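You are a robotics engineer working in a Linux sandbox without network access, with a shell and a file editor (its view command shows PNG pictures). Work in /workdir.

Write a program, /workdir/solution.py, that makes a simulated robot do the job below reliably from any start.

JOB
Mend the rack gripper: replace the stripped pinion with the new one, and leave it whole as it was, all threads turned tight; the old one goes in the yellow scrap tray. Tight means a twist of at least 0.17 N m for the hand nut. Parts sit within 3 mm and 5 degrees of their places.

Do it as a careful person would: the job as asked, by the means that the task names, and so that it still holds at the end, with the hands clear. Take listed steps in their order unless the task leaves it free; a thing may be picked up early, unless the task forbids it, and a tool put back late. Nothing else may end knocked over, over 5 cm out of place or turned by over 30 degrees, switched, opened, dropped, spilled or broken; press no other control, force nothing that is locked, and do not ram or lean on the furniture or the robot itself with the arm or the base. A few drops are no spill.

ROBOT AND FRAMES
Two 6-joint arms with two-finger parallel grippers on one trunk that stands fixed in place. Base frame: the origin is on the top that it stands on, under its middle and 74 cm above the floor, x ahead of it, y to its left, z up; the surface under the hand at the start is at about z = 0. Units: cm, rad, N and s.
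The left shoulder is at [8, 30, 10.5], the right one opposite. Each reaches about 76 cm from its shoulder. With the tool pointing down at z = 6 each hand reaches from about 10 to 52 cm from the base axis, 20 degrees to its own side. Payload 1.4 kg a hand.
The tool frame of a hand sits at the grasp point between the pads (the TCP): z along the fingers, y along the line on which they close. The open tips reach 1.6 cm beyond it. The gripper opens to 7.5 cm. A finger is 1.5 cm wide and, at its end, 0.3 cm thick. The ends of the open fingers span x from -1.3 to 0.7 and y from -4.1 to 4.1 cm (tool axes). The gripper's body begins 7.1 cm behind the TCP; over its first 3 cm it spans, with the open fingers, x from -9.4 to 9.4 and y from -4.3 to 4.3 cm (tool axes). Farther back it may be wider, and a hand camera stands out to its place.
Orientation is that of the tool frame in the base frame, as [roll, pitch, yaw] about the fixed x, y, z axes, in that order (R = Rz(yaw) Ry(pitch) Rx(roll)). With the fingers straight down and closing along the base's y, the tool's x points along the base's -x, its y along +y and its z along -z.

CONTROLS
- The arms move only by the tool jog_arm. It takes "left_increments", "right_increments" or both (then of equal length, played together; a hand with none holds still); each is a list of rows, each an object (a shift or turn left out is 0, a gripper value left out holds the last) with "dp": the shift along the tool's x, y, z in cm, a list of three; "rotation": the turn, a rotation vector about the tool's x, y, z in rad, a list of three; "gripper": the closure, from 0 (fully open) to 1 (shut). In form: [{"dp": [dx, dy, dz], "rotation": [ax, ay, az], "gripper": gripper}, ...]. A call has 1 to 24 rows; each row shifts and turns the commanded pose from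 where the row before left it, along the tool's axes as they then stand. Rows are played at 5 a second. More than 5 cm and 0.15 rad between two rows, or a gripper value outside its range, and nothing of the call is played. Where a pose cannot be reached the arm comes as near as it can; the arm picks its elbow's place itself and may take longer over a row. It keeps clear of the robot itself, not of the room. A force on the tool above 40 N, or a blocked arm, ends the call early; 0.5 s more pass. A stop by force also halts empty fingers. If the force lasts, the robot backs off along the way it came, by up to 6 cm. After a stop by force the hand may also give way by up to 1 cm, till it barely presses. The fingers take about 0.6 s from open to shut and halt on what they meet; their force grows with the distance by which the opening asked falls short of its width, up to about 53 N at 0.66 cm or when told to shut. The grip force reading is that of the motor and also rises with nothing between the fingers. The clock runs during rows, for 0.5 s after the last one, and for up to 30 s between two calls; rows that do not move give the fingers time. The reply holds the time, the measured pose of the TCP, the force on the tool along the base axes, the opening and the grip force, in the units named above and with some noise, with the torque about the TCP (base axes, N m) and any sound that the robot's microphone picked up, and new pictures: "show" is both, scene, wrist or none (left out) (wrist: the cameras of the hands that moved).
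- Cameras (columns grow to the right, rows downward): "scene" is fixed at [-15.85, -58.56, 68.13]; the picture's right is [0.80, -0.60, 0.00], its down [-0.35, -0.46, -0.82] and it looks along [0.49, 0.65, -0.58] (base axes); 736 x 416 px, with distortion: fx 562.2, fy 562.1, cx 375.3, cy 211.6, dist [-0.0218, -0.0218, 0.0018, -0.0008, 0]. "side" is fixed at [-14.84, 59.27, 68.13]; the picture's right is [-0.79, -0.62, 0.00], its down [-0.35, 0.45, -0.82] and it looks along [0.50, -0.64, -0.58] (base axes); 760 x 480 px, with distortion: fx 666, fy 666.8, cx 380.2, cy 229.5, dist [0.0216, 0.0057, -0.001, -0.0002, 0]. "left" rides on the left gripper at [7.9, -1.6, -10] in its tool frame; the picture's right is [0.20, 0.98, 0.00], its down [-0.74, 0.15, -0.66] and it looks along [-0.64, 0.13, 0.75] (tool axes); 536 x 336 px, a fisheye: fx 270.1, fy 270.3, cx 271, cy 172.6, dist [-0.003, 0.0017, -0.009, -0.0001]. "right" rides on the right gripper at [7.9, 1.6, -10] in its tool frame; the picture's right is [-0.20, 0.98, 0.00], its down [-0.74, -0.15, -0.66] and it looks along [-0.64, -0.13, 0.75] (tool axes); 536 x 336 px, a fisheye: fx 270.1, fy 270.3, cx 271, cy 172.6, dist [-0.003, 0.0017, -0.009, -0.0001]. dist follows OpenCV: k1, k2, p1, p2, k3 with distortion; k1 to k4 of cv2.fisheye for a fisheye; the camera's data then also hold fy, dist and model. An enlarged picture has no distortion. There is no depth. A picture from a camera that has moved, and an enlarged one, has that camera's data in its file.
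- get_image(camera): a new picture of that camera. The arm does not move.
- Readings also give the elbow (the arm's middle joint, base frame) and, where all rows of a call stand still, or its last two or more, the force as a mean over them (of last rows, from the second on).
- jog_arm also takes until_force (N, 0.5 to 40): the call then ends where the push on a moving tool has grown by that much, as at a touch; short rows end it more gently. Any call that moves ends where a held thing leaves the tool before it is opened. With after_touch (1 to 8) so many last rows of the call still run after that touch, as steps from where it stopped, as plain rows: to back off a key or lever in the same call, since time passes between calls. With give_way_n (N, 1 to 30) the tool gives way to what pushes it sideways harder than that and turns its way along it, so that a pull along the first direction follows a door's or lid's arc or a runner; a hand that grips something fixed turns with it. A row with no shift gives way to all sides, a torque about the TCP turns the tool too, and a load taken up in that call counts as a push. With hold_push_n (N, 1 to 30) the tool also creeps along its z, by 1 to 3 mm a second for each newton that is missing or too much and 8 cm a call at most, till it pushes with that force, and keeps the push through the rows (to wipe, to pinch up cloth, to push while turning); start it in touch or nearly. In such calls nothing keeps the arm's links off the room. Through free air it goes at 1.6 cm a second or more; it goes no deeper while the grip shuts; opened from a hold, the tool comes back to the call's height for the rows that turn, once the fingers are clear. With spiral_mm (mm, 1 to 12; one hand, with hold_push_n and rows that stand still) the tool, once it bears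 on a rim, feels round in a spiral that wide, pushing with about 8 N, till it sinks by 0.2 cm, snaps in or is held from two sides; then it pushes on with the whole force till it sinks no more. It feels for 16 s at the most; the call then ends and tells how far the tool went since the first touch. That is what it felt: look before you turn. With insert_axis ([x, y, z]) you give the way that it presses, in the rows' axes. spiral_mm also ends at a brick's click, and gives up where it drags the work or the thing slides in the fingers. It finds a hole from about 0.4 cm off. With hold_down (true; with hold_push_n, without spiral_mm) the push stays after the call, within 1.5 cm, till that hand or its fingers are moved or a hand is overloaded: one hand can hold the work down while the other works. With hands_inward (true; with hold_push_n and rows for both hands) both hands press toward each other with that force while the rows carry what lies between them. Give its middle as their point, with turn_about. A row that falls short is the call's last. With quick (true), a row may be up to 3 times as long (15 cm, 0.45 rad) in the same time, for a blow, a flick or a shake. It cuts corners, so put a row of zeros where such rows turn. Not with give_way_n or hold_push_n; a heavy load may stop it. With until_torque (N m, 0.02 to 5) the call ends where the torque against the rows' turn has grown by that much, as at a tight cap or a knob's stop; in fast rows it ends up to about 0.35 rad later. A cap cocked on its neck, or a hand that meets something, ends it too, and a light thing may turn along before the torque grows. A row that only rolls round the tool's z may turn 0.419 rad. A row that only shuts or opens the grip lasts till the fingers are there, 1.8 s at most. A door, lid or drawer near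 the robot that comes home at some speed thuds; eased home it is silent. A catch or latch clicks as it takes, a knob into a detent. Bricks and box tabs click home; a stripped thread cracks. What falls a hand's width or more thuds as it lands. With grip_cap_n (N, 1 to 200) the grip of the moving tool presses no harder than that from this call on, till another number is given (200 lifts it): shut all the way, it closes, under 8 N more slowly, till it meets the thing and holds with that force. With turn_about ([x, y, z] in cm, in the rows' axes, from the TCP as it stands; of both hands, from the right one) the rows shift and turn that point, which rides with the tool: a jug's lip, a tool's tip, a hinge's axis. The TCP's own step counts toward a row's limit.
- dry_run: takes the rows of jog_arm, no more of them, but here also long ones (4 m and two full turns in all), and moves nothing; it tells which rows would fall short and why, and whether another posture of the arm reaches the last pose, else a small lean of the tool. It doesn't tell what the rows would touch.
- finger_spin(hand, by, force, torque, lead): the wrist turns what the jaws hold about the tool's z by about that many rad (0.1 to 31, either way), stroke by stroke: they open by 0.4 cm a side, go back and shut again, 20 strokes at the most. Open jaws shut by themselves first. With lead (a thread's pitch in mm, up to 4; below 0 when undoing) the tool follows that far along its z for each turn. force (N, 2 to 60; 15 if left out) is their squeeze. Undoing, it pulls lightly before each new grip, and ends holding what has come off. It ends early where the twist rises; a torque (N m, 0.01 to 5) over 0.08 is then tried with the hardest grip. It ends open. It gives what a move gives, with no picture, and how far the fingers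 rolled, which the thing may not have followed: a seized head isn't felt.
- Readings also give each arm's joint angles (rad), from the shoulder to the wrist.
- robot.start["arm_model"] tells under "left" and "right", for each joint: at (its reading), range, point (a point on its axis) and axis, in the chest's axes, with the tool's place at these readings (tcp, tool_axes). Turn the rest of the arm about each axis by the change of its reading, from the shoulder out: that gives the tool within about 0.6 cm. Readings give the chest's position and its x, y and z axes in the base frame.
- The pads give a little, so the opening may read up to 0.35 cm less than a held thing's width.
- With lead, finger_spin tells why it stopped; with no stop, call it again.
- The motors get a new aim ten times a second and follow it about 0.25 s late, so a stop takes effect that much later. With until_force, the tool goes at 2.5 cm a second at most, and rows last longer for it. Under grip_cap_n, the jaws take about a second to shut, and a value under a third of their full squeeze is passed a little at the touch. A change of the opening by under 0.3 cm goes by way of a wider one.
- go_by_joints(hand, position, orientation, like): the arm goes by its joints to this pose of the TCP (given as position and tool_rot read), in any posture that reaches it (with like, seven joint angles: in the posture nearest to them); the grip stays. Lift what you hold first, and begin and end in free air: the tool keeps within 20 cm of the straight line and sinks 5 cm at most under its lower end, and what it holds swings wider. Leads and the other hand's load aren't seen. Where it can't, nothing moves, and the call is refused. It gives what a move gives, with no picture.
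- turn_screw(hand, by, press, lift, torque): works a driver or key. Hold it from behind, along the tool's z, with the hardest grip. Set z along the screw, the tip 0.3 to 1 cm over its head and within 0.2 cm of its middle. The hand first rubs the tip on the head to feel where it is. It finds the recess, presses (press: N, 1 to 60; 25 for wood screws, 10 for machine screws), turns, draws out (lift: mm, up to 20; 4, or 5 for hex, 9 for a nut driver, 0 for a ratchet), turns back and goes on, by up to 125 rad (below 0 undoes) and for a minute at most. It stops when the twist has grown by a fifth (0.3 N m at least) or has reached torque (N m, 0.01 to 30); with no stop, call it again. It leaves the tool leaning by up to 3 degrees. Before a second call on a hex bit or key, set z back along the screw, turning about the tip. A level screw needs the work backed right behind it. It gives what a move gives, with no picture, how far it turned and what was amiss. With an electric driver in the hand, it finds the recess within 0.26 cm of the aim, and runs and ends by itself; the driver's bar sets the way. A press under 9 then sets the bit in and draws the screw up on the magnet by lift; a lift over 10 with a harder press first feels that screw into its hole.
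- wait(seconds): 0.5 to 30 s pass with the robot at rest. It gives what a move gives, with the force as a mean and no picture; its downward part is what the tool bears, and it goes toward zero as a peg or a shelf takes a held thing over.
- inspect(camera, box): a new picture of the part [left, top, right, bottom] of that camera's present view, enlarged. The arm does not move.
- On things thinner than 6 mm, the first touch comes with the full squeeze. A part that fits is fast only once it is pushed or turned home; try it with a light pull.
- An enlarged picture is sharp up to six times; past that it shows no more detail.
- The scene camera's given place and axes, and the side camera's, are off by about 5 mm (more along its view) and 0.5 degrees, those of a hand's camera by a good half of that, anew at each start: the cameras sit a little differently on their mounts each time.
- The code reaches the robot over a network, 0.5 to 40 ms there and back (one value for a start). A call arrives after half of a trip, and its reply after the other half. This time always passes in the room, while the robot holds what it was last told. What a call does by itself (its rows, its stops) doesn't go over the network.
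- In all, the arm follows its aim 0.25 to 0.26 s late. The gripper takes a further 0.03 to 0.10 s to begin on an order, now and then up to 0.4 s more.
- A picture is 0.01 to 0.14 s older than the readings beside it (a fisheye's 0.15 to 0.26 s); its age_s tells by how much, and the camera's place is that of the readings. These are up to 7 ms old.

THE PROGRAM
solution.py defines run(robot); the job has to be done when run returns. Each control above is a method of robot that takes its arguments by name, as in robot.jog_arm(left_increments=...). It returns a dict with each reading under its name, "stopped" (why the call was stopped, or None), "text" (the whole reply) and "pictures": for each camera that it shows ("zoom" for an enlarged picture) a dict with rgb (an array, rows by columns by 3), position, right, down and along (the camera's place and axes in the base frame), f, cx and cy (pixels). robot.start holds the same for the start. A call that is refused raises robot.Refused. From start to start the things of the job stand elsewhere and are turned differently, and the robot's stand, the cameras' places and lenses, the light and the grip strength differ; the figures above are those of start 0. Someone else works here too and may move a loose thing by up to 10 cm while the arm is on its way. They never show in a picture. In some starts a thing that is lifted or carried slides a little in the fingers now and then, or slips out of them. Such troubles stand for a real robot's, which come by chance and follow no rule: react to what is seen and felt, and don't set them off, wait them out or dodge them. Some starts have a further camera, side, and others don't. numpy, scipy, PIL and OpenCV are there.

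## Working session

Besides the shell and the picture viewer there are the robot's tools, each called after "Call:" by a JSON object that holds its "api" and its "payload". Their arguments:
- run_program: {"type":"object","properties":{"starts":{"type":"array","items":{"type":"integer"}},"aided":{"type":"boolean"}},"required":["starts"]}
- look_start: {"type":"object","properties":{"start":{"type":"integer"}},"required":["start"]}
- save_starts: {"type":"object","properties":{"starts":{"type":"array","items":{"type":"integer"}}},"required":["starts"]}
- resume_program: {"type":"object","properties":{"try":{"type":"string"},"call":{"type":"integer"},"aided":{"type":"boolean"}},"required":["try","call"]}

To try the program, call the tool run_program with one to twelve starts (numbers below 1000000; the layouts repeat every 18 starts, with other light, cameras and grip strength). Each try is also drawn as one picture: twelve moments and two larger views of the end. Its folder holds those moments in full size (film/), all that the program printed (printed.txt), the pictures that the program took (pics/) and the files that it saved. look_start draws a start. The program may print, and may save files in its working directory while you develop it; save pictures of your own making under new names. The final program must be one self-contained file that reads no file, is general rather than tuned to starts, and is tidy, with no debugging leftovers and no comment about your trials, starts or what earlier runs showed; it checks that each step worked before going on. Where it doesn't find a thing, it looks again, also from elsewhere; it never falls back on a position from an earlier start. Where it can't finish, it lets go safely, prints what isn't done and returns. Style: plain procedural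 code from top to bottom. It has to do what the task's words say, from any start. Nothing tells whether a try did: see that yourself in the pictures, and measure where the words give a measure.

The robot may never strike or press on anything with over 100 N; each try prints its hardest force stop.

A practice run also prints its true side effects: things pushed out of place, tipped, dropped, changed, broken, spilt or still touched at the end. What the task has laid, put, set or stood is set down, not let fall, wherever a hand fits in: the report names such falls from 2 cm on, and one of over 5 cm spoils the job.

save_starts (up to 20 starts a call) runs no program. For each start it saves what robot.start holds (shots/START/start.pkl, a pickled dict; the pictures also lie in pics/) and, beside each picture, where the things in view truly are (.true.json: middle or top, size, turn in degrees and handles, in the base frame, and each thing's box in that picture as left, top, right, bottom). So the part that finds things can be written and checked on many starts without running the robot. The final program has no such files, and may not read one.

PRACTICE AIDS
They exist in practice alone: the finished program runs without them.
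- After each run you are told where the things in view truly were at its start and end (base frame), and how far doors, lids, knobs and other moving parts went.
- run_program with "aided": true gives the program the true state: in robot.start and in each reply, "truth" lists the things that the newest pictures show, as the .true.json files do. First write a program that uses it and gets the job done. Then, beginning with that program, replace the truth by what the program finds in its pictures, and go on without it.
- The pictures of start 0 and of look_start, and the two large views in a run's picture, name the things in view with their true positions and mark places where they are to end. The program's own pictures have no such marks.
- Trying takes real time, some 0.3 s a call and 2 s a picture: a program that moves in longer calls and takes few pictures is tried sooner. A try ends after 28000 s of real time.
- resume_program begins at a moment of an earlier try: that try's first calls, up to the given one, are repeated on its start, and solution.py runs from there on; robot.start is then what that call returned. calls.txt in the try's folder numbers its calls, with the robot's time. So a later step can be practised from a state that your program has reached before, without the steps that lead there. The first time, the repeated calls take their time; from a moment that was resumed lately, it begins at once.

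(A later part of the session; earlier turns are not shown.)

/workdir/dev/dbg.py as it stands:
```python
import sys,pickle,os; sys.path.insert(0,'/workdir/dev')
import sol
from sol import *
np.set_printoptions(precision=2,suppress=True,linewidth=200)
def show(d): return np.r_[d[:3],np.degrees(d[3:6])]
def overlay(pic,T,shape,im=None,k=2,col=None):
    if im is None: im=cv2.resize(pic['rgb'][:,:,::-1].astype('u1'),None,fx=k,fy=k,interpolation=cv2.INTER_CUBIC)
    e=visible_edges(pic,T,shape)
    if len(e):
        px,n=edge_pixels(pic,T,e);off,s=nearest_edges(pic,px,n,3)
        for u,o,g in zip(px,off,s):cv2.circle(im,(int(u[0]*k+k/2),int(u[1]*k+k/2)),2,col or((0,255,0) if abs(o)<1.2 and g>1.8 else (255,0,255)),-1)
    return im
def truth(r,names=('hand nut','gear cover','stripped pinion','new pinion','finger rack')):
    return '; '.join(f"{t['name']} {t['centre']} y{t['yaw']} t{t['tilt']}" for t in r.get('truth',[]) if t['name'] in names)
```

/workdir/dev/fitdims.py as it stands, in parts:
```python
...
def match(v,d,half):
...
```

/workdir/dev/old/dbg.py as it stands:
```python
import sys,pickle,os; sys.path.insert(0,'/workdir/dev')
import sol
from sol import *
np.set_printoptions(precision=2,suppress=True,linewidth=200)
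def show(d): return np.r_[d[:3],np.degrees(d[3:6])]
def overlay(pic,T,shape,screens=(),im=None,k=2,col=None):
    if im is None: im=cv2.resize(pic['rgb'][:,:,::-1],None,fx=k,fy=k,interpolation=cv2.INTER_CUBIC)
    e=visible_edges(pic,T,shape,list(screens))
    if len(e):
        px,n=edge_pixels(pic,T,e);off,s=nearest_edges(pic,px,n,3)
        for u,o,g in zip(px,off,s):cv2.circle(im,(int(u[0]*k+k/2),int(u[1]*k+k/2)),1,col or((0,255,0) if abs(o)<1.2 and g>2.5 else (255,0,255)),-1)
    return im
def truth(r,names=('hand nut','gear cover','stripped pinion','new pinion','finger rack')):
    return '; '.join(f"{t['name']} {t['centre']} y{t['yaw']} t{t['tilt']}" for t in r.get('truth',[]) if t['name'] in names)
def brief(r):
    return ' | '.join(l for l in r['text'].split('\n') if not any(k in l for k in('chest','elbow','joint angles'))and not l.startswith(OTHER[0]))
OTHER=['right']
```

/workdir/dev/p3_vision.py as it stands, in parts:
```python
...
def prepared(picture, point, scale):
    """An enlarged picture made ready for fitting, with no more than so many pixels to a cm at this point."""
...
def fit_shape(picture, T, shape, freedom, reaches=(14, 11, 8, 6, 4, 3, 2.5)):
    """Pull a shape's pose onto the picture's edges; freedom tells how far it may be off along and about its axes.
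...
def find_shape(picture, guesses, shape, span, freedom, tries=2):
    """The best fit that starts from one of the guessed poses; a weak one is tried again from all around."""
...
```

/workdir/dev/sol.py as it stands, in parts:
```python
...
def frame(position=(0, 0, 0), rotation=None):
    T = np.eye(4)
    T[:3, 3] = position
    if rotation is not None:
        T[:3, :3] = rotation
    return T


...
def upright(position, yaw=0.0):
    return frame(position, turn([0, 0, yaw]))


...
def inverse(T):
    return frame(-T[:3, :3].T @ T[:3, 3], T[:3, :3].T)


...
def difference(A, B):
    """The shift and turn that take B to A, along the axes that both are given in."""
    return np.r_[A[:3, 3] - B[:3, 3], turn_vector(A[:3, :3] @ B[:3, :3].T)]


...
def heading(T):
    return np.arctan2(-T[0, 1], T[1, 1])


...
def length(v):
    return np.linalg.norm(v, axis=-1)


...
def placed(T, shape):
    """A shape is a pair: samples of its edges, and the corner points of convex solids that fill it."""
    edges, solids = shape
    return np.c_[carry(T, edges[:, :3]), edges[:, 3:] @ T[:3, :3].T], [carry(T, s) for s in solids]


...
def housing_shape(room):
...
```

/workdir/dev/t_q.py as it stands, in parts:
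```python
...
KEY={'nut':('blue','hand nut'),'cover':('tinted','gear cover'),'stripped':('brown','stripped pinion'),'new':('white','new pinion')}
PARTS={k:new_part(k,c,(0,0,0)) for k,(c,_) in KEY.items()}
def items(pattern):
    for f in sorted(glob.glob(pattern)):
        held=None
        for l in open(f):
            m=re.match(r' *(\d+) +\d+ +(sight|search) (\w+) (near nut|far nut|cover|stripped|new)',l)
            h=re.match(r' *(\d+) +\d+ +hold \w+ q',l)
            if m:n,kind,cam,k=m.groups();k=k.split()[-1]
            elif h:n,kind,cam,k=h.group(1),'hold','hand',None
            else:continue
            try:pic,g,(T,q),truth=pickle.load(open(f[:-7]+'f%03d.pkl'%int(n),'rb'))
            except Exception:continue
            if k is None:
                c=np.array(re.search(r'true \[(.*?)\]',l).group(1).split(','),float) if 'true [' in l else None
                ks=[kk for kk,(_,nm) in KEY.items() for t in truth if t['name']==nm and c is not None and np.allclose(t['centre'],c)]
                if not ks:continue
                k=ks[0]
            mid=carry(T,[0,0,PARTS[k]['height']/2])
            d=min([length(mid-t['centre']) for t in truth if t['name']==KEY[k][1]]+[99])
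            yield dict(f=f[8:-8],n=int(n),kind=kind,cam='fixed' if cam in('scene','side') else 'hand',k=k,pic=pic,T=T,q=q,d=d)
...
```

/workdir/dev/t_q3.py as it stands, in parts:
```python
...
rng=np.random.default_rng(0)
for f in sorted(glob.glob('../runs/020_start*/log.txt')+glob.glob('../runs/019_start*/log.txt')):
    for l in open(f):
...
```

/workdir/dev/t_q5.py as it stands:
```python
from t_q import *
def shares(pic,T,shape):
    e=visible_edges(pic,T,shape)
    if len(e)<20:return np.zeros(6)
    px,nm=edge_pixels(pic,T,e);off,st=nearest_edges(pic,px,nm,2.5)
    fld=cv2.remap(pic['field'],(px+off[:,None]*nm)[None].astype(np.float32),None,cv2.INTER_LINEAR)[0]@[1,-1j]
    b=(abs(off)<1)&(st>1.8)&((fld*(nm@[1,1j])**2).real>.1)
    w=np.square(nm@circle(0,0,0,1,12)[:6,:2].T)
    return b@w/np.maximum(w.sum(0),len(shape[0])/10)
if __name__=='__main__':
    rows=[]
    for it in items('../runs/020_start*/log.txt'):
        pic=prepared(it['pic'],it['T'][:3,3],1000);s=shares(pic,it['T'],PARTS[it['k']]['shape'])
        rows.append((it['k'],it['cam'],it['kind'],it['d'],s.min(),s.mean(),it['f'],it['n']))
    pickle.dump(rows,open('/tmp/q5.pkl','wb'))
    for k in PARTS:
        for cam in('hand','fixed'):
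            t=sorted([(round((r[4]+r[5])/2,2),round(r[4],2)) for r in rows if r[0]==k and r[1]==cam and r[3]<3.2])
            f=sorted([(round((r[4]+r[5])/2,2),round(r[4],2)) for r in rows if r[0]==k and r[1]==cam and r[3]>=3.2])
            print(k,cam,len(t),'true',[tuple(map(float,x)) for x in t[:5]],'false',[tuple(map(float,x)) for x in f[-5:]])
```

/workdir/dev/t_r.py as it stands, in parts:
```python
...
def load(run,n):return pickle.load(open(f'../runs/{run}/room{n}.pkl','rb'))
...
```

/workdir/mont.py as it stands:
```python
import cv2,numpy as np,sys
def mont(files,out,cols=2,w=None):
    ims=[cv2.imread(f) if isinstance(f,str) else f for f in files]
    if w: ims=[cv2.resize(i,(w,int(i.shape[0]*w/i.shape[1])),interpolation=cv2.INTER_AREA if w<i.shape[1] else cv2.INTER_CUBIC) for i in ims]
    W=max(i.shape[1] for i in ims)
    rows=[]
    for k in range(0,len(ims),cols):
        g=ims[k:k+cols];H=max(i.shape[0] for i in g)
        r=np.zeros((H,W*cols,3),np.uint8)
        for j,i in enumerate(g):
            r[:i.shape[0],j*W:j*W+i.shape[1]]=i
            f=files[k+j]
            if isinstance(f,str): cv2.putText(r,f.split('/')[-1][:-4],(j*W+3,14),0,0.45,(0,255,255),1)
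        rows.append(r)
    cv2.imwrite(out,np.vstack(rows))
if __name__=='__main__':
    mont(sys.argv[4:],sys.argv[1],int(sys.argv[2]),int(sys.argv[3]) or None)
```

```bash
cd /workdir/dev; cat > t_q4.py <<'E'
from dbg import *
import glob,re,time
from t_q import PARTS,KEY
from t_q5 import shares
def shape_for(truth,T):
    e,s=housing_shape(dict(racks=[0,0],parts=[]))
    hh=[t for t in truth if 'housing' in t['name']]
    if hh:
        H=upright([*hh[0]['centre'][:2],0],heading(T))
        for k in('nut','stripped','new'):
            for t in truth:
                if t['name']==KEY[k][1] and length(np.subtract(t['centre'][:2],H[:2,3]))<8:
                    s=s+placed(inverse(H)@frame([*t['centre'][:2],t['foot_top_z'][0]]),PARTS[k]['shape'])[1]
    return e,s
def cases():
  rng=np.random.default_rng(1)
  for f in sorted(glob.glob('../runs/020_start*/log.txt')+glob.glob('../runs/019_start*/log.txt')):
    for l in open(f):
        m=re.match(r' *(\d+) +\d+ +(bearings|calibrated|housing).* q(\d.\d\d)',l)
        if m and (float(m.group(3))<.72 or rng.random()<.04):
            pic,g,(T,q),truth=pickle.load(open(f[:-7]+'f%03d.pkl'%int(m.group(1)),'rb'))
            yield f[8:-8],int(m.group(1)),prepared(pic,T[:3,3],1000),g,T,q,truth
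if __name__=='__main__':
  out=[]
  for name,n,pic,g,T,q,truth in cases():
    hs=shape_for(truth,T);t=time.time()
    span=0.6 if len(g)==1 else round(abs(g[0][2,3]-g[-1][2,3])/1.2,1)
    T2,q2=find_shape(pic,g,hs,span,[1.5,1.5,1.5,.06,.06,.1],8);t=time.time()-t
    q1=fit_shape(pic,T,hs,[1.5,1.5,1.5,.06,.06,.1],(3,2.5))[1]
    out.append((q2,q1,q,span,length(difference(T2,T)[:3]),t,name,n))
    if q2<.6:cv2.imwrite('/tmp/h%d.jpg'%(1000*q2),overlay(pic,T2,hs,k=1))
  out.sort()
  print(len(out),np.percentile([o[0] for o in out],[5,25,50,75]),np.mean([o[5] for o in out]))
  for o in out[:14]+[o for o in out[14:] if o[4]>.25]:print('%.2f oldpose %.2f oldq %.2f span %.1f moved %.2f %.1fs %s %d'%o)
E
rm -f /tmp/h*.jpg; time python3 t_q4.py
```

```text
177 [0.57 0.62 0.64 0.67] 0.9503149568697827
0.35 oldpose 0.34 oldq 0.65 span 1.5 moved 0.01 2.0s 020_start29 173
0.43 oldpose 0.49 oldq 0.61 span 4.0 moved 0.04 2.4s 019_start11 128
0.50 oldpose 0.50 oldq 0.64 span 0.6 moved 0.59 1.6s 020_start31 312
0.53 oldpose 0.59 oldq 0.64 span 0.6 moved 0.01 1.6s 020_start31 357
0.54 oldpose 0.58 oldq 0.67 span 0.6 moved 0.62 1.5s 020_start31 289
0.55 oldpose 0.66 oldq 0.67 span 0.6 moved 0.03 1.5s 019_start14 232
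0.56 oldpose 0.57 oldq 0.64 span 0.6 moved 0.00 1.6s 020_start19 226
0.57 oldpose 0.57 oldq 0.65 span 0.6 moved 0.01 1.5s 020_start31 329
0.57 oldpose 0.59 oldq 0.63 span 0.6 moved 0.02 0.7s 019_start10 301
0.57 oldpose 0.57 oldq 0.70 span 1.5 moved 0.16 1.7s 020_start31 267
0.57 oldpose 0.57 oldq 0.68 span 0.6 moved 0.00 1.5s 020_start31 222
0.57 oldpose 0.57 oldq 0.64 span 0.6 moved 0.02 1.6s 020_start31 303
0.57 oldpose 0.51 oldq 0.66 span 0.6 moved 0.58 0.9s 020_start31 295
0.58 oldpose 0.53 oldq 0.63 span 0.6 moved 0.10 1.0s 020_start31 348
0.59 oldpose 0.54 oldq 0.65 span 0.6 moved 0.64 1.6s 020_start31 286
0.59 oldpose 0.51 oldq 0.66 span 0.6 moved 0.39 1.0s 020_start31 334
0.59 oldpose 0.45 oldq 0.64 span 0.6 moved 0.36 1.8s 020_start31 351
0.60 oldpose 0.55 oldq 0.62 span 0.6 moved 0.65 1.8s 020_start31 298
0.60 oldpose 0.48 oldq 0.66 span 0.6 moved 0.38 1.7s 020_start31 309
0.61 oldpose 0.58 oldq 0.64 span 0.6 moved 0.33 0.9s 020_start43 285
0.62 oldpose 0.46 oldq 0.62 span 0.6 moved 0.36 1.1s 020_start31 326
0.62 oldpose 0.51 oldq 0.67 span 0.6 moved 0.36 0.9s 020_start31 320
0.62 oldpose 0.52 oldq 0.68 span 1.5 moved 0.30 2.3s 020_start43 283
0.63 oldpose 0.59 oldq 0.64 span 0.6 moved 0.38 0.5s 020_start29 335
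0.63 oldpose 0.57 oldq 0.68 span 0.6 moved 0.34 1.4s 020_start29 338
0.64 oldpose 0.46 oldq 0.67 span 0.6 moved 0.42 1.7s 020_start31 275
0.67 oldpose 0.55 oldq 0.64 span 0.6 moved 0.33 1.5s 020_start35 322
0.67 oldpose 0.41 oldq 0.60 span 4.0 moved 1.40 2.3s 020_start29 143
0.74 oldpose 0.38 oldq 0.71 span 0.6 moved 1.52 0.6s 020_start29 178
0.78 oldpose 0.37 oldq 0.69 span 0.6 moved 1.56 0.5s 020_start29 176
real	3m2.975s
user	3m0.572s
sys	0m1.940s
```

```bash
cd /workdir; awk '$1>=136 && $1<=200' runs/020_start29/log.txt | grep -v -e glide -e RACKS | cut -c1-210 | head -50; echo; awk '$1>=284 && $1<=300' runs/020_start31/log.txt | cut -c1-200
```

```text
136   271   sight left cover True q0.93 [16.69  0.92  0.06] y-0.7 t0.0 true [15.9, 1.4, 0.4] y-90 t0
136   271 ===== take_off cover real 439
138   271   tray spot 4.6 [ 33.82 -15.85   0.4 ] y-0.0 t0.0
138   271   tray spot 6.1 [ 32.6 -17.2   0.4] y-0.0 t0.0
138   271 pick_up right stripped pinion -3 True
140   278     travel left [25.01 31.49 15.  ] y-0.0 t180.0 err [-0.33  0.25 -0.04  0.22  0.36  0.01]
142   284     travel right [22.64 -2.67 15.5 ] y58.7 t164.3 err [-0.09 -0.1  -0.31 -0.33  0.31 -0.19]
143   284 calibrated right q0.60 [29.99  9.41  0.  ] y-0.4 t0.0 [29.0, 10.0, 3.6] y-90 t0 [-138.45  -37.46   37.2    61.53  -42.66 -126.23]
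145   291     travel right [29.99  9.41 12.8 ] y179.6 t180.0 err [-0.03  0.1   0.35  0.35 -0.3   0.24]
146   291   bearings q0.84 [-0.87  0.36 -0.61 -1.56 -3.94 -0.06] err [-0.03  0.11  0.35  0.35 -0.27  0.24]
147   295     arrive right [31.3   7.94  8.8 ] y-179.6 t180.0 err [0.13 0.05 0.35 0.53 0.12 0.05]
148   295   bearings q0.85 [ 0.24  0.47  0.05 -0.54  0.61  0.38] err [0.12 0.04 0.35 0.54 0.12 0.04]
149   297     arrive right [31.3   7.94  8.8 ] y-179.6 t180.0 err [-0.01  0.05 -0.06 -0.24  0.04 -0.16]
150   297   bearings q0.82 [ 0.05  0.05  0.03 -0.11 -0.07  0.06] err [-0.01  0.05 -0.06 -0.24  0.04 -0.16]
154   308     travel right [ 32.61 -17.2   10.04] y128.4 t179.7 err [-0.01 -0.13 -0.07 -0.41 -0.22 -0.1 ]
155   308   tray spot 5.3 [ 31.6  -19.12   0.4 ] y-0.0 t0.0
156   310     travel right [ 31.61 -19.12   5.64] y128.4 t179.7 err [ 0.02 -0.12 -0.04 -0.24 -0.16  0.01]
157   310   hold True q0.86 [ 0.01  0.01 -0.12 -0.43  0.04  0.21] [ 31.63 -19.27   3.08] y-51.6 t0.6 true [32.0, -16.8, 4.4] y-142 t0
164   318 THING scrap tray [32.2, -17.1, 1.5] y-56 t0
168   322   sight right stripped pinion True q0.84 [ 31.69 -19.18   0.27] y-51.5 t0.0 true [32.1, -16.7, 1.6] y-142 t0
169   322   in tray True
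169   322 ===== scrap stripped pinion real 510
170   327     travel right [ 25.01 -31.51  15.  ] y-0.0 t180.0 err [-0.08  0.02 -0.03  0.07  0.18 -0.11]
171   332     travel left [31.3   7.94 13.  ] y-41.1 t180.0 err [ 0.04  0.15 -0.1   0.15  0.01  0.19]
173   332   bearings q0.65 [ 0.43 -0.33 -0.1   1.55  1.99 -0.02] err [ 0.03  0.12 -0.09  0.07 -0.07  0.12]
173   332 racks [ 0.27 -1.53] [np.float64(0.72), np.float64(0.68)] [29.7, 11.8, 7.0] y-90 t0; [28.3, 8.2, 7.0] y90 t0
175   338     arrive left [29.89  1.92 12.2 ] y-1.2 t180.0 err [ 0.17 -0.15  0.22 -0.56  0.    0.14]
176   338   bearings q0.69 [-0.53  0.1   0.15 -1.65 -1.77 -0.81] err [ 0.17 -0.15  0.23 -0.56  0.01  0.12]
177   340     arrive left [29.89  1.92 12.2 ] y-1.2 t180.0 err [ 0.05  0.    0.43 -0.41 -0.12 -0.09]
178   340   bearings q0.71 [ 0.03 -0.02  0.05 -0.34 -0.01 -0.08] err [ 0.05  0.    0.43 -0.41 -0.12 -0.09]
184   350     travel left [30.    7.59 13.  ] y-43.0 t180.0 err [ 0.1   0.   -0.34  0.8  -0.23  0.05]
186   351   bearings q0.85 [ 0.08 -0.1  -0.01  0.44  0.34 -0.  ] err [ 0.07  0.02 -0.35  0.8  -0.24 -0.12]
186   351 racks [-0.02  0.79] [np.float64(0.79), np.float64(0.84)] [29.7, 11.8, 7.0] y-90 t0; [28.3, 7.4, 7.0] y90 t0
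188   356     arrive left [29.84  3.35 12.2 ] y-1.5 t180.0 err [-0.07 -0.07 -0.06 -0.24  0.29  0.07]
189   356   bearings q0.84 [-0.09  0.02  0.07 -0.55 -0.05 -0.25] err [-0.07 -0.07 -0.06 -0.24  0.29  0.06]
190   359     arrive left [29.84  3.35 12.2 ] y-1.5 t180.0 err [-0.02  0.08 -0.09  0.01  0.03 -0.27]
191   359   bearings q0.83 [ 0.01 -0.01  0.01  0.02 -0.02  0.08] err [-0.02  0.08 -0.09  0.01  0.03 -0.27]
197   367     travel left [29.98  9.02 13.  ] y-41.2 t180.0 err [ 0.15 -0.04  0.07  0.16 -0.27  0.27]
199   368   bearings q0.91 [ 0.04 -0.06 -0.03  0.64 -0.14 -0.01] err [ 0.17 -0.02  0.08  0.07 -0.22 -0.13]
199   368 racks [-0.03 -0.08] [np.float64(0.89), np.float64(0.89)] [29.7, 11.8, 7.0] y-90 t0; [28.3, 8.3, 7.0] y90 t0
199   368 pick_up left new pinion 0.4 True

284   537     glide left [26.7   5.55  9.7 ] y-75.0 t179.7 err [-0.03  0.11 -0.01  0.   -0.18  0.18] F[-0.5, 0.9, -0.6] Mz0.0 o2.3 g45.1
285   539     arrive left [26.7   5.55  9.5 ] y-75.0 t179.7 err [ 0.   -0.08  0.21 -0.48 -0.13 -0.11]
286   539   bearings q0.65 [ 0.08 -0.24  0.02 -1.87  0.3  -0.23] err [ 0.   -0.08  0.21 -0.48 -0.14 -0.11]
287   539   hold True q0.90 [ 0.   -0.   -0.   -0.03  0.04 -0.  ] [26.8   5.16  7.93] y-126.8 t2.3 true [25.7, 4.9, 8.5] y1 t1; [32.3, 5.0, 6.6] y-34 t0
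288   542     arrive left [26.7   5.55  9.49] y-75.0 t179.8 err [ 0.02  0.08 -0.15  0.21  0.28  0.1 ]
289   542   bearings q0.67 [-0.05  0.06  0.18  3.06  0.41  0.7 ] err [ 0.02  0.08 -0.14  0.21  0.28  0.11]
290   542   hold True q0.90 [ 0.    0.   -0.   -0.07  0.02 -0.  ] [26.68  5.8   7.73] y-125.6 t3.4 true [25.7, 5.4, 8.2] y1 t2; [32.3, 5.0, 6.6] y-34 t0
291   546     arrive left [26.7   5.55  9.49] y-75.0 t179.8 err [-0.06  0.06 -0.1   0.06  0.21  0.14]
292   546   bearings q0.65 [-0.04  0.1  -0.04 -0.77 -0.24 -0.22] err [-0.07  0.06 -0.1   0.06  0.21  0.14]
293   546   hold True q0.88 [-0.    0.    0.    0.01 -0.01  0.  ] [26.63  5.68  7.56] y-126.5 t0.7 true [25.6, 5.2, 8.0] y0 t2; [32.3, 5.0, 6.6] y-34 t0
294   548     arrive left [26.7   5.55  9.5 ] y-75.0 t179.8 err [ 0.02 -0.11 -0.01  0.23 -0.31 -0.08]
295   548   bearings q0.66 [ 0.07 -0.2  -0.11 -1.58 -0.37 -0.51] err [ 0.02 -0.11 -0.01  0.23 -0.3  -0.07]
296   548   hold True q0.90 [-0.   -0.    0.    0.07 -0.07  0.  ] [26.84  5.19  7.58] y-127.0 t1.6 true [25.8, 5.0, 8.2] y0 t1; [32.3, 5.0, 6.6] y-34 t0
297   552     arrive left [26.7   5.55  9.5 ] y-75.0 t179.7 err [ 0.09 -0.06  0.09 -0.26 -0.    0.11]
298   552   bearings q0.62 [-0.02  0.05  0.08 -0.81  0.3  -0.11] err [ 0.09 -0.06  0.1  -0.26 -0.    0.11]
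299   552   hold True q0.90 [-0.   -0.    0.   -0.   -0.01 -0.  ] [26.78  5.51  7.87] y-126.4 t1.1 true [25.7, 5.3, 8.4] y1 t1; [32.3, 5.0, 6.6] y-34 t0
300   554     glide left [26.7   5.55  8.45] y-75.0 t179.7 err [-0.05  0.03  0.58 -0.42 -0.34 -0.22] F[0.3, -0.2, 4.4] Mz-0.01 o2.3 g44.7
300   554   press_home False [29.0, 5.0, 5.3] y18 t0; [19.6, -17.2, 1.6] y-93 t0 [29.1, 5.1, 5.6] y-90 t0 [29.8, 7.0, 7.0] y-90 t0; [28.3, 3.2, 7.0] y90 t0
```

```bash
cd /workdir/dev; cat > t_q6.py <<'E'
from t_q4 import *
want=[('020_start29',173),('020_start31',312),('019_start11',128)]
ims=[]
for name,n in want:
    pic,g,(T,q),truth=pickle.load(open(f'../runs/{name}/f{n:03d}.pkl','rb'));pic=prepared(pic,T[:3,3],1000)
    hs=shape_for(truth,T);span=0.6 if len(g)==1 else round(abs(g[0][2,3]-g[-1][2,3])/1.2,1)
    T2,q2=find_shape(pic,g,hs,span,[1.5,1.5,1.5,.06,.06,.1],8)
    print(name,n,q2,show(difference(T2,T)),shares(pic,T2,hs),pic['rgb'].shape)
    cv2.imwrite(f'/tmp/k{n}.jpg',overlay(pic,T2,hs,k=1))
E
python3 t_q6.py; cd ..; python3 mont.py v/a.png 2 1500 /tmp/k173.jpg /tmp/k312.jpg /tmp/k128.jpg runs/020_start31/f312.jpg
```

```text
020_start29 173 0.3452725423478595 [ 0.    0.    0.01 -0.08 -0.01 -0.01] [0.43 0.63 0.71 0.67 0.45 0.23] (536, 536, 3)
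020_start31 312 0.5006727053777041 [ 0.02 -0.59  0.02 -3.09  0.4  -0.52] [0.6  0.62 0.58 0.49 0.45 0.53] (536, 536, 3)
019_start11 128 0.4349751151872473 [-0.02 -0.02  0.02 -0.01  0.08  0.02] [0.51 0.35 0.44 0.62 0.7  0.66] (536, 536, 3)
```

View /workdir/v/a.png

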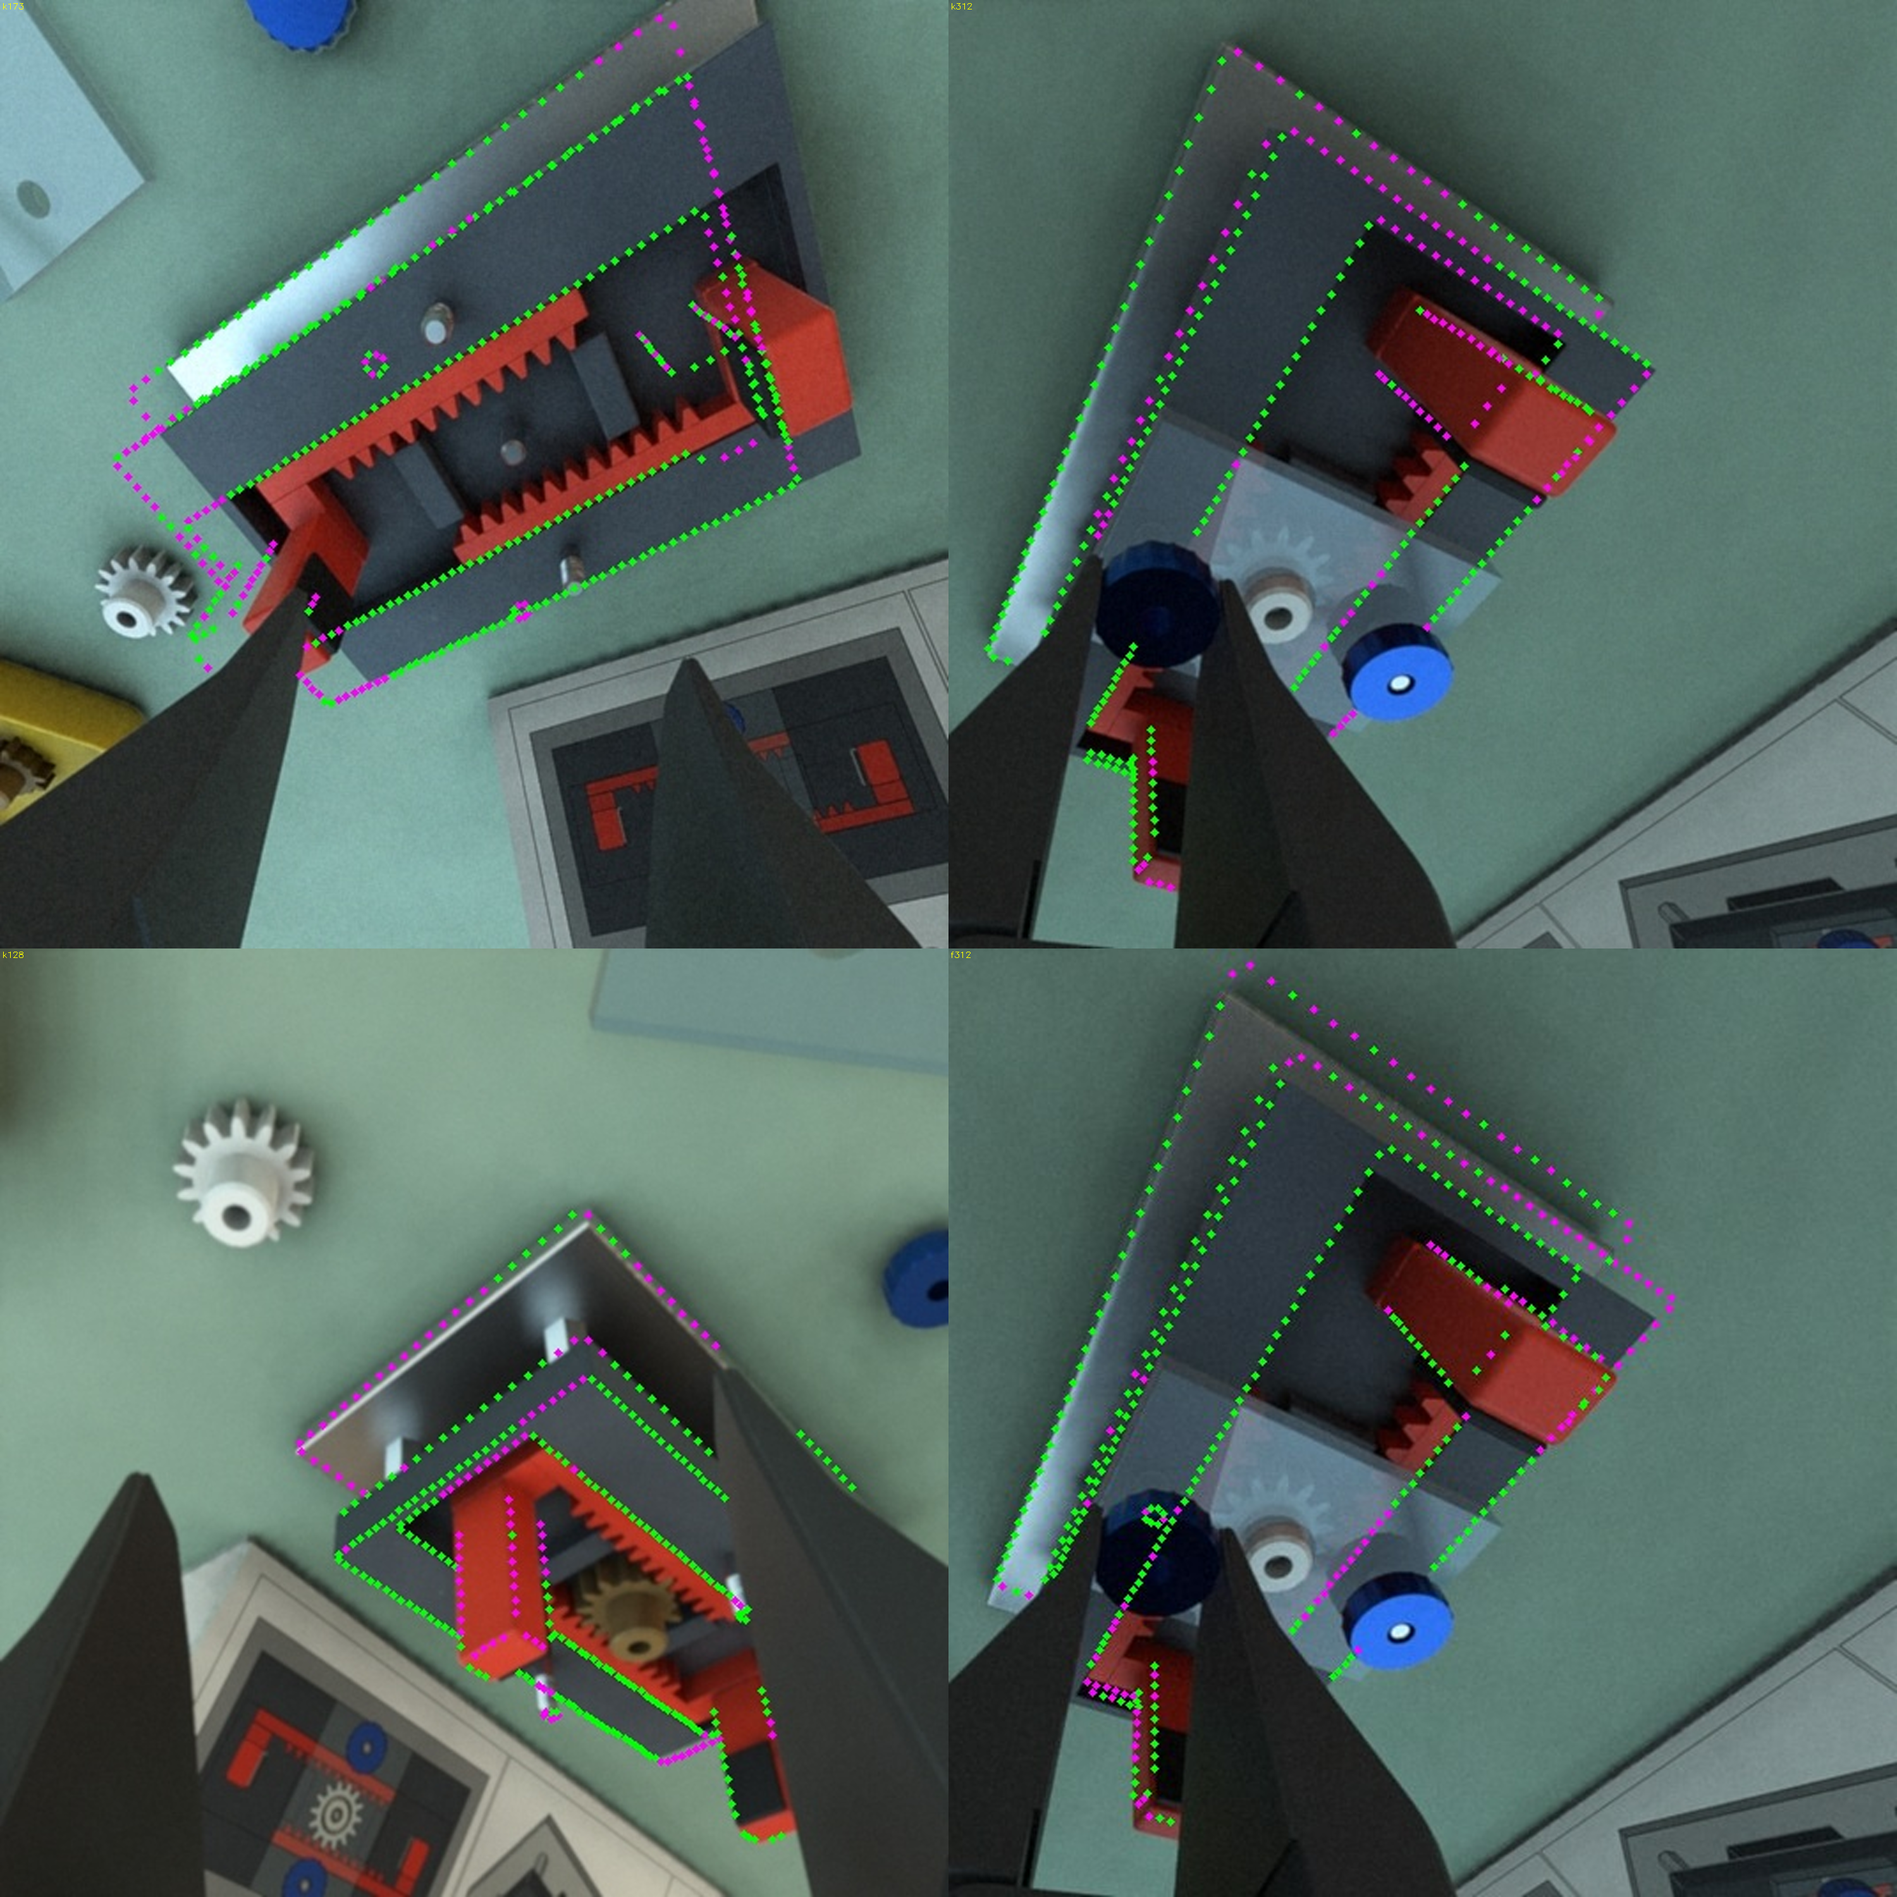

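```bash
cd /workdir; grep -n -e '!!!!!' -e 'tighten' runs/020_start18/log.txt | cut -c1-150; n=$(grep -n 'tighten False' runs/020_start18/log.txt | head -1 | cut -d: -f1); sed -n "$((n-8)),$((n+14))p" runs/020_start18/log.txt | cut -c1-260
```

```text
208:209   388 !!!!! the cover slipped out of the fingers | nuts [19.9, 3.8, 0.7] y-74 t0; [19.2, 9.0, 0.7] y-127 t0 | cover [20.0, -2.3, 1.0] y-90 t7 
275:276   522   tighten False
278:277   524 !!!!! row 2 steps farther than a row can; nothing moved | nuts [19.9, 3.8, 0.7] y-74 t0; [32.3, 5.0, 6.6] y-152 t0 | cover [29.0, 4.9, 5
281:281   528 !!!!! row 1 steps farther than a row can; nothing moved | nuts [19.9, 3.8, 0.7] y-74 t0; [32.3, 5.0, 6.6] y-152 t0 | cover [29.0, 4.9, 5
285:285   532 !!!!! row 1 steps farther than a row can; nothing moved | nuts [19.9, 3.8, 0.7] y-74 t0; [32.3, 5.0, 6.6] y-152 t0 | cover [29.0, 4.9, 5
289:289   536 !!!!! row 1 steps farther than a row can; nothing moved | nuts [19.9, 3.8, 0.7] y-74 t0; [32.3, 5.0, 6.6] y-152 t0 | cover [29.0, 4.9, 5
293:293   540 !!!!! row 1 steps farther than a row can; nothing moved | nuts [19.9, 3.8, 0.7] y-74 t0; [32.3, 5.0, 6.6] y-152 t0 | cover [29.0, 4.9, 5
297:296   542 !!!!! row 1 steps farther than a row can; nothing moved | nuts [19.9, 3.8, 0.7] y-74 t0; [32.3, 5.0, 6.6] y-152 t0 | cover [29.0, 4.9, 5
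301:299   545 !!!!! row 1 steps farther than a row can; nothing moved | nuts [19.9, 3.8, 0.7] y-74 t0; [32.3, 5.0, 6.6] y-152 t0 | cover [29.0, 4.9, 5
305:302   548 !!!!! row 1 steps farther than a row can; nothing moved | nuts [19.9, 3.8, 0.7] y-74 t0; [32.3, 5.0, 6.6] y-152 t0 | cover [29.0, 4.9, 5
309:305   550 !!!!! row 1 steps farther than a row can; nothing moved | nuts [19.9, 3.8, 0.7] y-74 t0; [32.3, 5.0, 6.6] y-152 t0 | cover [29.0, 4.9, 5
313:308   553 !!!!! row 1 steps farther than a row can; nothing moved | nuts [19.9, 3.8, 0.7] y-74 t0; [32.3, 5.0, 6.6] y-152 t0 | cover [29.0, 4.9, 5
319:310   555 !!!!! row 1 steps farther than a row can; nothing moved | nuts [19.9, 3.8, 0.7] y-74 t0; [32.3, 5.0, 6.6] y-152 t0 | cover [29.0, 4.9, 5
269   505     stroke err [-0.13  0.02  0.17 -0.41 -0.07  0.54] F[0.7, -1.1, 3.5] Mz0.07 o2.33 g44.0 [19.9, 3.8, 0.7] y-74 t0; [32.3, 5.0, 6.7] y-64 t0
270   508     stroke err [-0.07  0.03 -0.06 -0.12 -0.09 -0.08] F[2.4, -1.8, 0.2] Mz-0.03 o3.54 g0.1 [19.9, 3.8, 0.7] y-74 t0; [32.3, 5.0, 6.7] y-64 t0
271   512     stroke err [-0.17  0.04  0.07 -0.16  0.31 -0.09] F[-0.5, -1.3, 1.9] Mz0.03 o2.38 g44.8 [19.9, 3.8, 0.7] y-74 t0; [32.3, 5.0, 6.7] y57 t0
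272   515     stroke err [-0.03  0.02 -0.05  0.17 -0.11 -0.03] F[2.2, -1.2, 1.2] Mz-0.03 o3.58 g0.1 [19.9, 3.8, 0.7] y-74 t0; [32.3, 5.0, 6.7] y57 t0
273   519 STOPPED stopped in row 13 (left hand): the torque grew by the amount asked; the commanded pose is now the measured one
273   519     stroke err [0. 0. 0. 0. 0. 0.] F[-0.2, 2.2, -0.2] Mz-0.09 o2.22 g49.6 [19.9, 3.8, 0.7] y-74 t0; [32.3, 5.0, 6.6] y-150 t0
274   520     stroke err [-0.05  0.1   0.02  0.43  0.29  1.28] F[-2.6, 3.4, -1.5] Mz-0.01 o3.61 g0.0 [19.9, 3.8, 0.7] y-74 t0; [32.3, 5.0, 6.6] y-150 t0
276   522     stroke err [-0.12 -0.06  0.09  0.24  0.11  3.34] F[2.1, -4.5, 2.9] Mz0.39 o2.35 g53.7 [19.9, 3.8, 0.7] y-74 t0; [32.3, 5.0, 6.6] y-152 t0
276   522   tighten False
277   524 TEXT left hand out of reach, approached as far as the arm can: row 1 (row 1: the arm can't take that pose from this posture; short by 0.0 cm and 0.052 rad)
277   524     stroke err [  -0.13   -0.01    0.05   -0.34    0.41 -170.61] F[0.7, 0.3, 0.7] Mz-0.02 o3.55 g0.1 [19.9, 3.8, 0.7] y-74 t0; [32.3, 5.0, 6.6] y-152 t0
277   524 !!!!! row 2 steps farther than a row can; nothing moved | nuts [19.9, 3.8, 0.7] y-74 t0; [32.3, 5.0, 6.6] y-152 t0 | cover [29.0, 4.9, 5.6] y91 t0 | old [40.3, -22.0, 1.6] y-90 t0 | new [29.0, 5.0, 5.3] y-140 t0
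277   524 ===== trouble real 811
279   527     glide left [32.12  5.1  13.  ] y-166.2 t180.0 err [ 0.07 -0.01  0.67 -0.2   0.05 67.63] F[-1.8, 1.7, -0.8] Mz0.02 o4.36 g0.1
281   528 !!!!! row 1 steps farther than a row can; nothing moved | nuts [19.9, 3.8, 0.7] y-74 t0; [32.3, 5.0, 6.6] y-152 t0 | cover [29.0, 4.9, 5.6] y91 t0 | old [40.3, -22.0, 1.6] y-90 t0 | new [29.0, 5.0, 5.3] y-139 t0
281   528 ===== trouble real 815
283   530 TEXT left hand out of reach, approached as far as the arm can: row 2 (row 2: joint 4 at its end (1 is at the shoulder); short by 0.6 cm and 0.0 rad)
283   530     glide left [32.12  5.1  13.  ] y0.5 t180.0 err [  0.09  -0.04   1.84  -0.03  -0.25 -99.09] F[-1.3, 2.7, -1.7] Mz-0.02 o4.36 g0.2
285   532 !!!!! row 1 steps farther than a row can; nothing moved | nuts [19.9, 3.8, 0.7] y-74 t0; [32.3, 5.0, 6.6] y-152 t0 | cover [29.0, 4.9, 5.6] y91 t0 | old [40.3, -22.0, 1.6] y-90 t0 | new [29.0, 5.0, 5.3] y-139 t0
285   532 ===== trouble real 817
287   534 TEXT left hand out of reach, approached as far as the arm can: row 1 (row 1: joint 4 at its end (1 is at the shoulder); short by 0.9 cm and 0.0 rad)
287   534     glide left [32.12  5.1  13.  ] y0.5 t180.0 err [  0.05  -0.     1.92  -0.03  -0.25 -99.09] F[-1.1, 1.0, -0.8] Mz0.03 o4.36 g0.0
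289   536 !!!!! row 1 steps farther than a row can; nothing moved | nuts [19.9, 3.8, 0.7] y-74 t0; [32.3, 5.0, 6.6] y-152 t0 | cover [29.0, 4.9, 5.6] y91 t0 | old [40.3, -22.0, 1.6] y-90 t0 | new [29.0, 5.0, 5.3] y-139 t0
```

```bash
cd /workdir; n=$(grep -n '!!!!!' runs/020_start35/log.txt | head -1 | cut -d: -f1); sed -n "$((n-17)),$((n+9))p" runs/020_start35/log.txt | cut -c1-200
```

```text
169   325 TEXT left hand out of reach, approached as far as the arm can: row 2 (row 2: the arm would meet the robot's body; short by 0.3 cm and 0.017 rad)
169   325     arrive left [8.14 0.59 5.1 ] y-61.0 t171.0 err [-0.4  -0.4   0.75  1.15  1.31  0.56]
170   325   sight left new pinion True q0.95 [7.76 0.85 0.26] y-9.8 t0.0 true [8.9, 0.6, 1.2] y-100 t0
171   326 TEXT left hand out of reach, approached as far as the arm can: row 1 (row 1: the arm would meet the robot's body; short by 1.4 cm and 0.035 rad)
171   326     arrive left [7.98 0.45 5.04] y-61.0 t171.0 err [-0.25 -0.26  0.8   1.15  1.31  0.56]
172   326   sight left new pinion True q0.93 [7.79 0.91 0.28] y-9.8 t0.0 true [8.9, 0.6, 1.2] y-100 t0
173   328     arrive left [8.01 0.5  5.06] y-61.0 t171.0 err [-0.36  0.    0.72 -0.82  0.11  0.2 ]
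174   328   sight left new pinion True q0.95 [7.98 0.92 0.23] y-9.4 t0.0 true [8.9, 0.6, 1.2] y-100 t0
175   329 TEXT left hand out of reach, approached as far as the arm can: row 1 (row 1: the arm would meet the robot's body; short by 1.0 cm and 0.017 rad)
175   329     arrive left [8.21 0.51 5.01] y-61.0 t171.0 err [-0.65 -0.02  0.78 -0.72  0.16 -0.03]
176   329   sight left new pinion True q0.93 [7.87 0.92 0.26] y-9.7 t0.0 true [8.9, 0.6, 1.2] y-100 t0
177   330 TEXT left hand out of reach, approached as far as the arm can: row 1 (row 1: the arm would meet the robot's body; short by 1.4 cm and 0.035 rad)
177   330     arrive left [8.1  0.51 5.04] y-61.0 t171.0 err [-0.54 -0.02  0.75 -0.72  0.16 -0.03]
178   330   sight left new pinion True q0.92 [7.87 0.92 0.25] y-9.7 t0.0 true [8.9, 0.6, 1.2] y-100 t0
179   331 TEXT left hand out of reach, approached as far as the arm can: row 1 (row 1: the arm would meet the robot's body; short by 1.4 cm and 0.035 rad)
179   331     arrive left [8.1  0.51 5.03] y-61.0 t171.0 err [-0.54 -0.02  0.76 -0.72  0.16 -0.03]
180   331   sight left new pinion True q0.93 [7.87 0.92 0.25] y-9.7 t0.0 true [8.9, 0.6, 1.2] y-100 t0
180   331 !!!!! the hand does not settle over the new pinion | nuts [14.5, 10.1, 0.7] y134 t0; [14.7, 4.9, 0.7] y103 t0 | cover [25.4, 35.0, 0.4] y-90 t0 | old [21.5, -11.5, 1.6] y-89 t0 | new [8.9, 0
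180   331 ===== trouble real 545
182   334     glide left [ 8.1   0.51 13.  ] y-61.0 t171.0 err [-0.08  0.11  0.14 -0.13  0.23  0.11] F[0.1, 0.1, -0.4] Mz0.02 o3.61 g0.1
184   339     travel left [23.04 10.34 13.  ] y-49.1 t180.0 err [-0.24 -0.06  0.26 -0.21  0.13  0.05]
186   340   bearings q0.84 [-0.13 -0.11 -0.02  0.11  0.18 -0.25] err [-0.14  0.06  0.24 -0.17  0.08  0.34]
186   340 racks [0.01 0.02] [np.float64(0.84), np.float64(0.85)] [24.7, 11.9, 7.0] y-90 t0; [23.3, 8.2, 7.0] y90 t0
186   340 pick_up left new pinion 0.4 False
188   348     arrive left [ 8.55 -0.32  6.45] y-61.1 t162.0 err [ 0.01 -0.    0.11 -0.18  0.28  0.28]
189   348   sight left new pinion True q0.92 [7.73 1.02 0.32] y-9.9 t0.0 true [8.9, 0.6, 1.2] y-100 t0
190   349 TEXT left hand out of reach, approached as far as the arm can: row 1 (row 1: the arm would meet the robot's body; short by 0.3 cm and 0.0 rad)
```

```bash
cd /workdir; grep -A1 'out of reach' runs/01[6-9]_*/log.txt runs/020_*/log.txt | grep -v -e 020_start18 -e '^--' | sed 's/left hand out of reach, approached as far as the arm can//;s/right hand out of reach, approached as far as the arm can//' | cut -c6-230 | grep -v 020_start35 | head -40; grep -h 'TEXT' runs/01[6-9]_*/log.txt runs/020_*/log.txt | grep -v 'out of reach' | cut -c10-150 | sort | uniq -c | sort -rn | head
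```

```text
019_start0/log.txt:252   483 TEXT : row 1 (row 1: the arm can't take that pose from this posture; short by 0.0 cm and 0.052 rad)
019_start0/log.txt-253   485     glide left [30.95  3.79 10.3 ] y-123.9 t180.0 err [-0.13  0.14 -0.06 -0.14  1.16  4.34] F[-1.6, -0.2, -1.1] Mz0.01 o3.51 g0.1
      1  TEXT heard: thud
```

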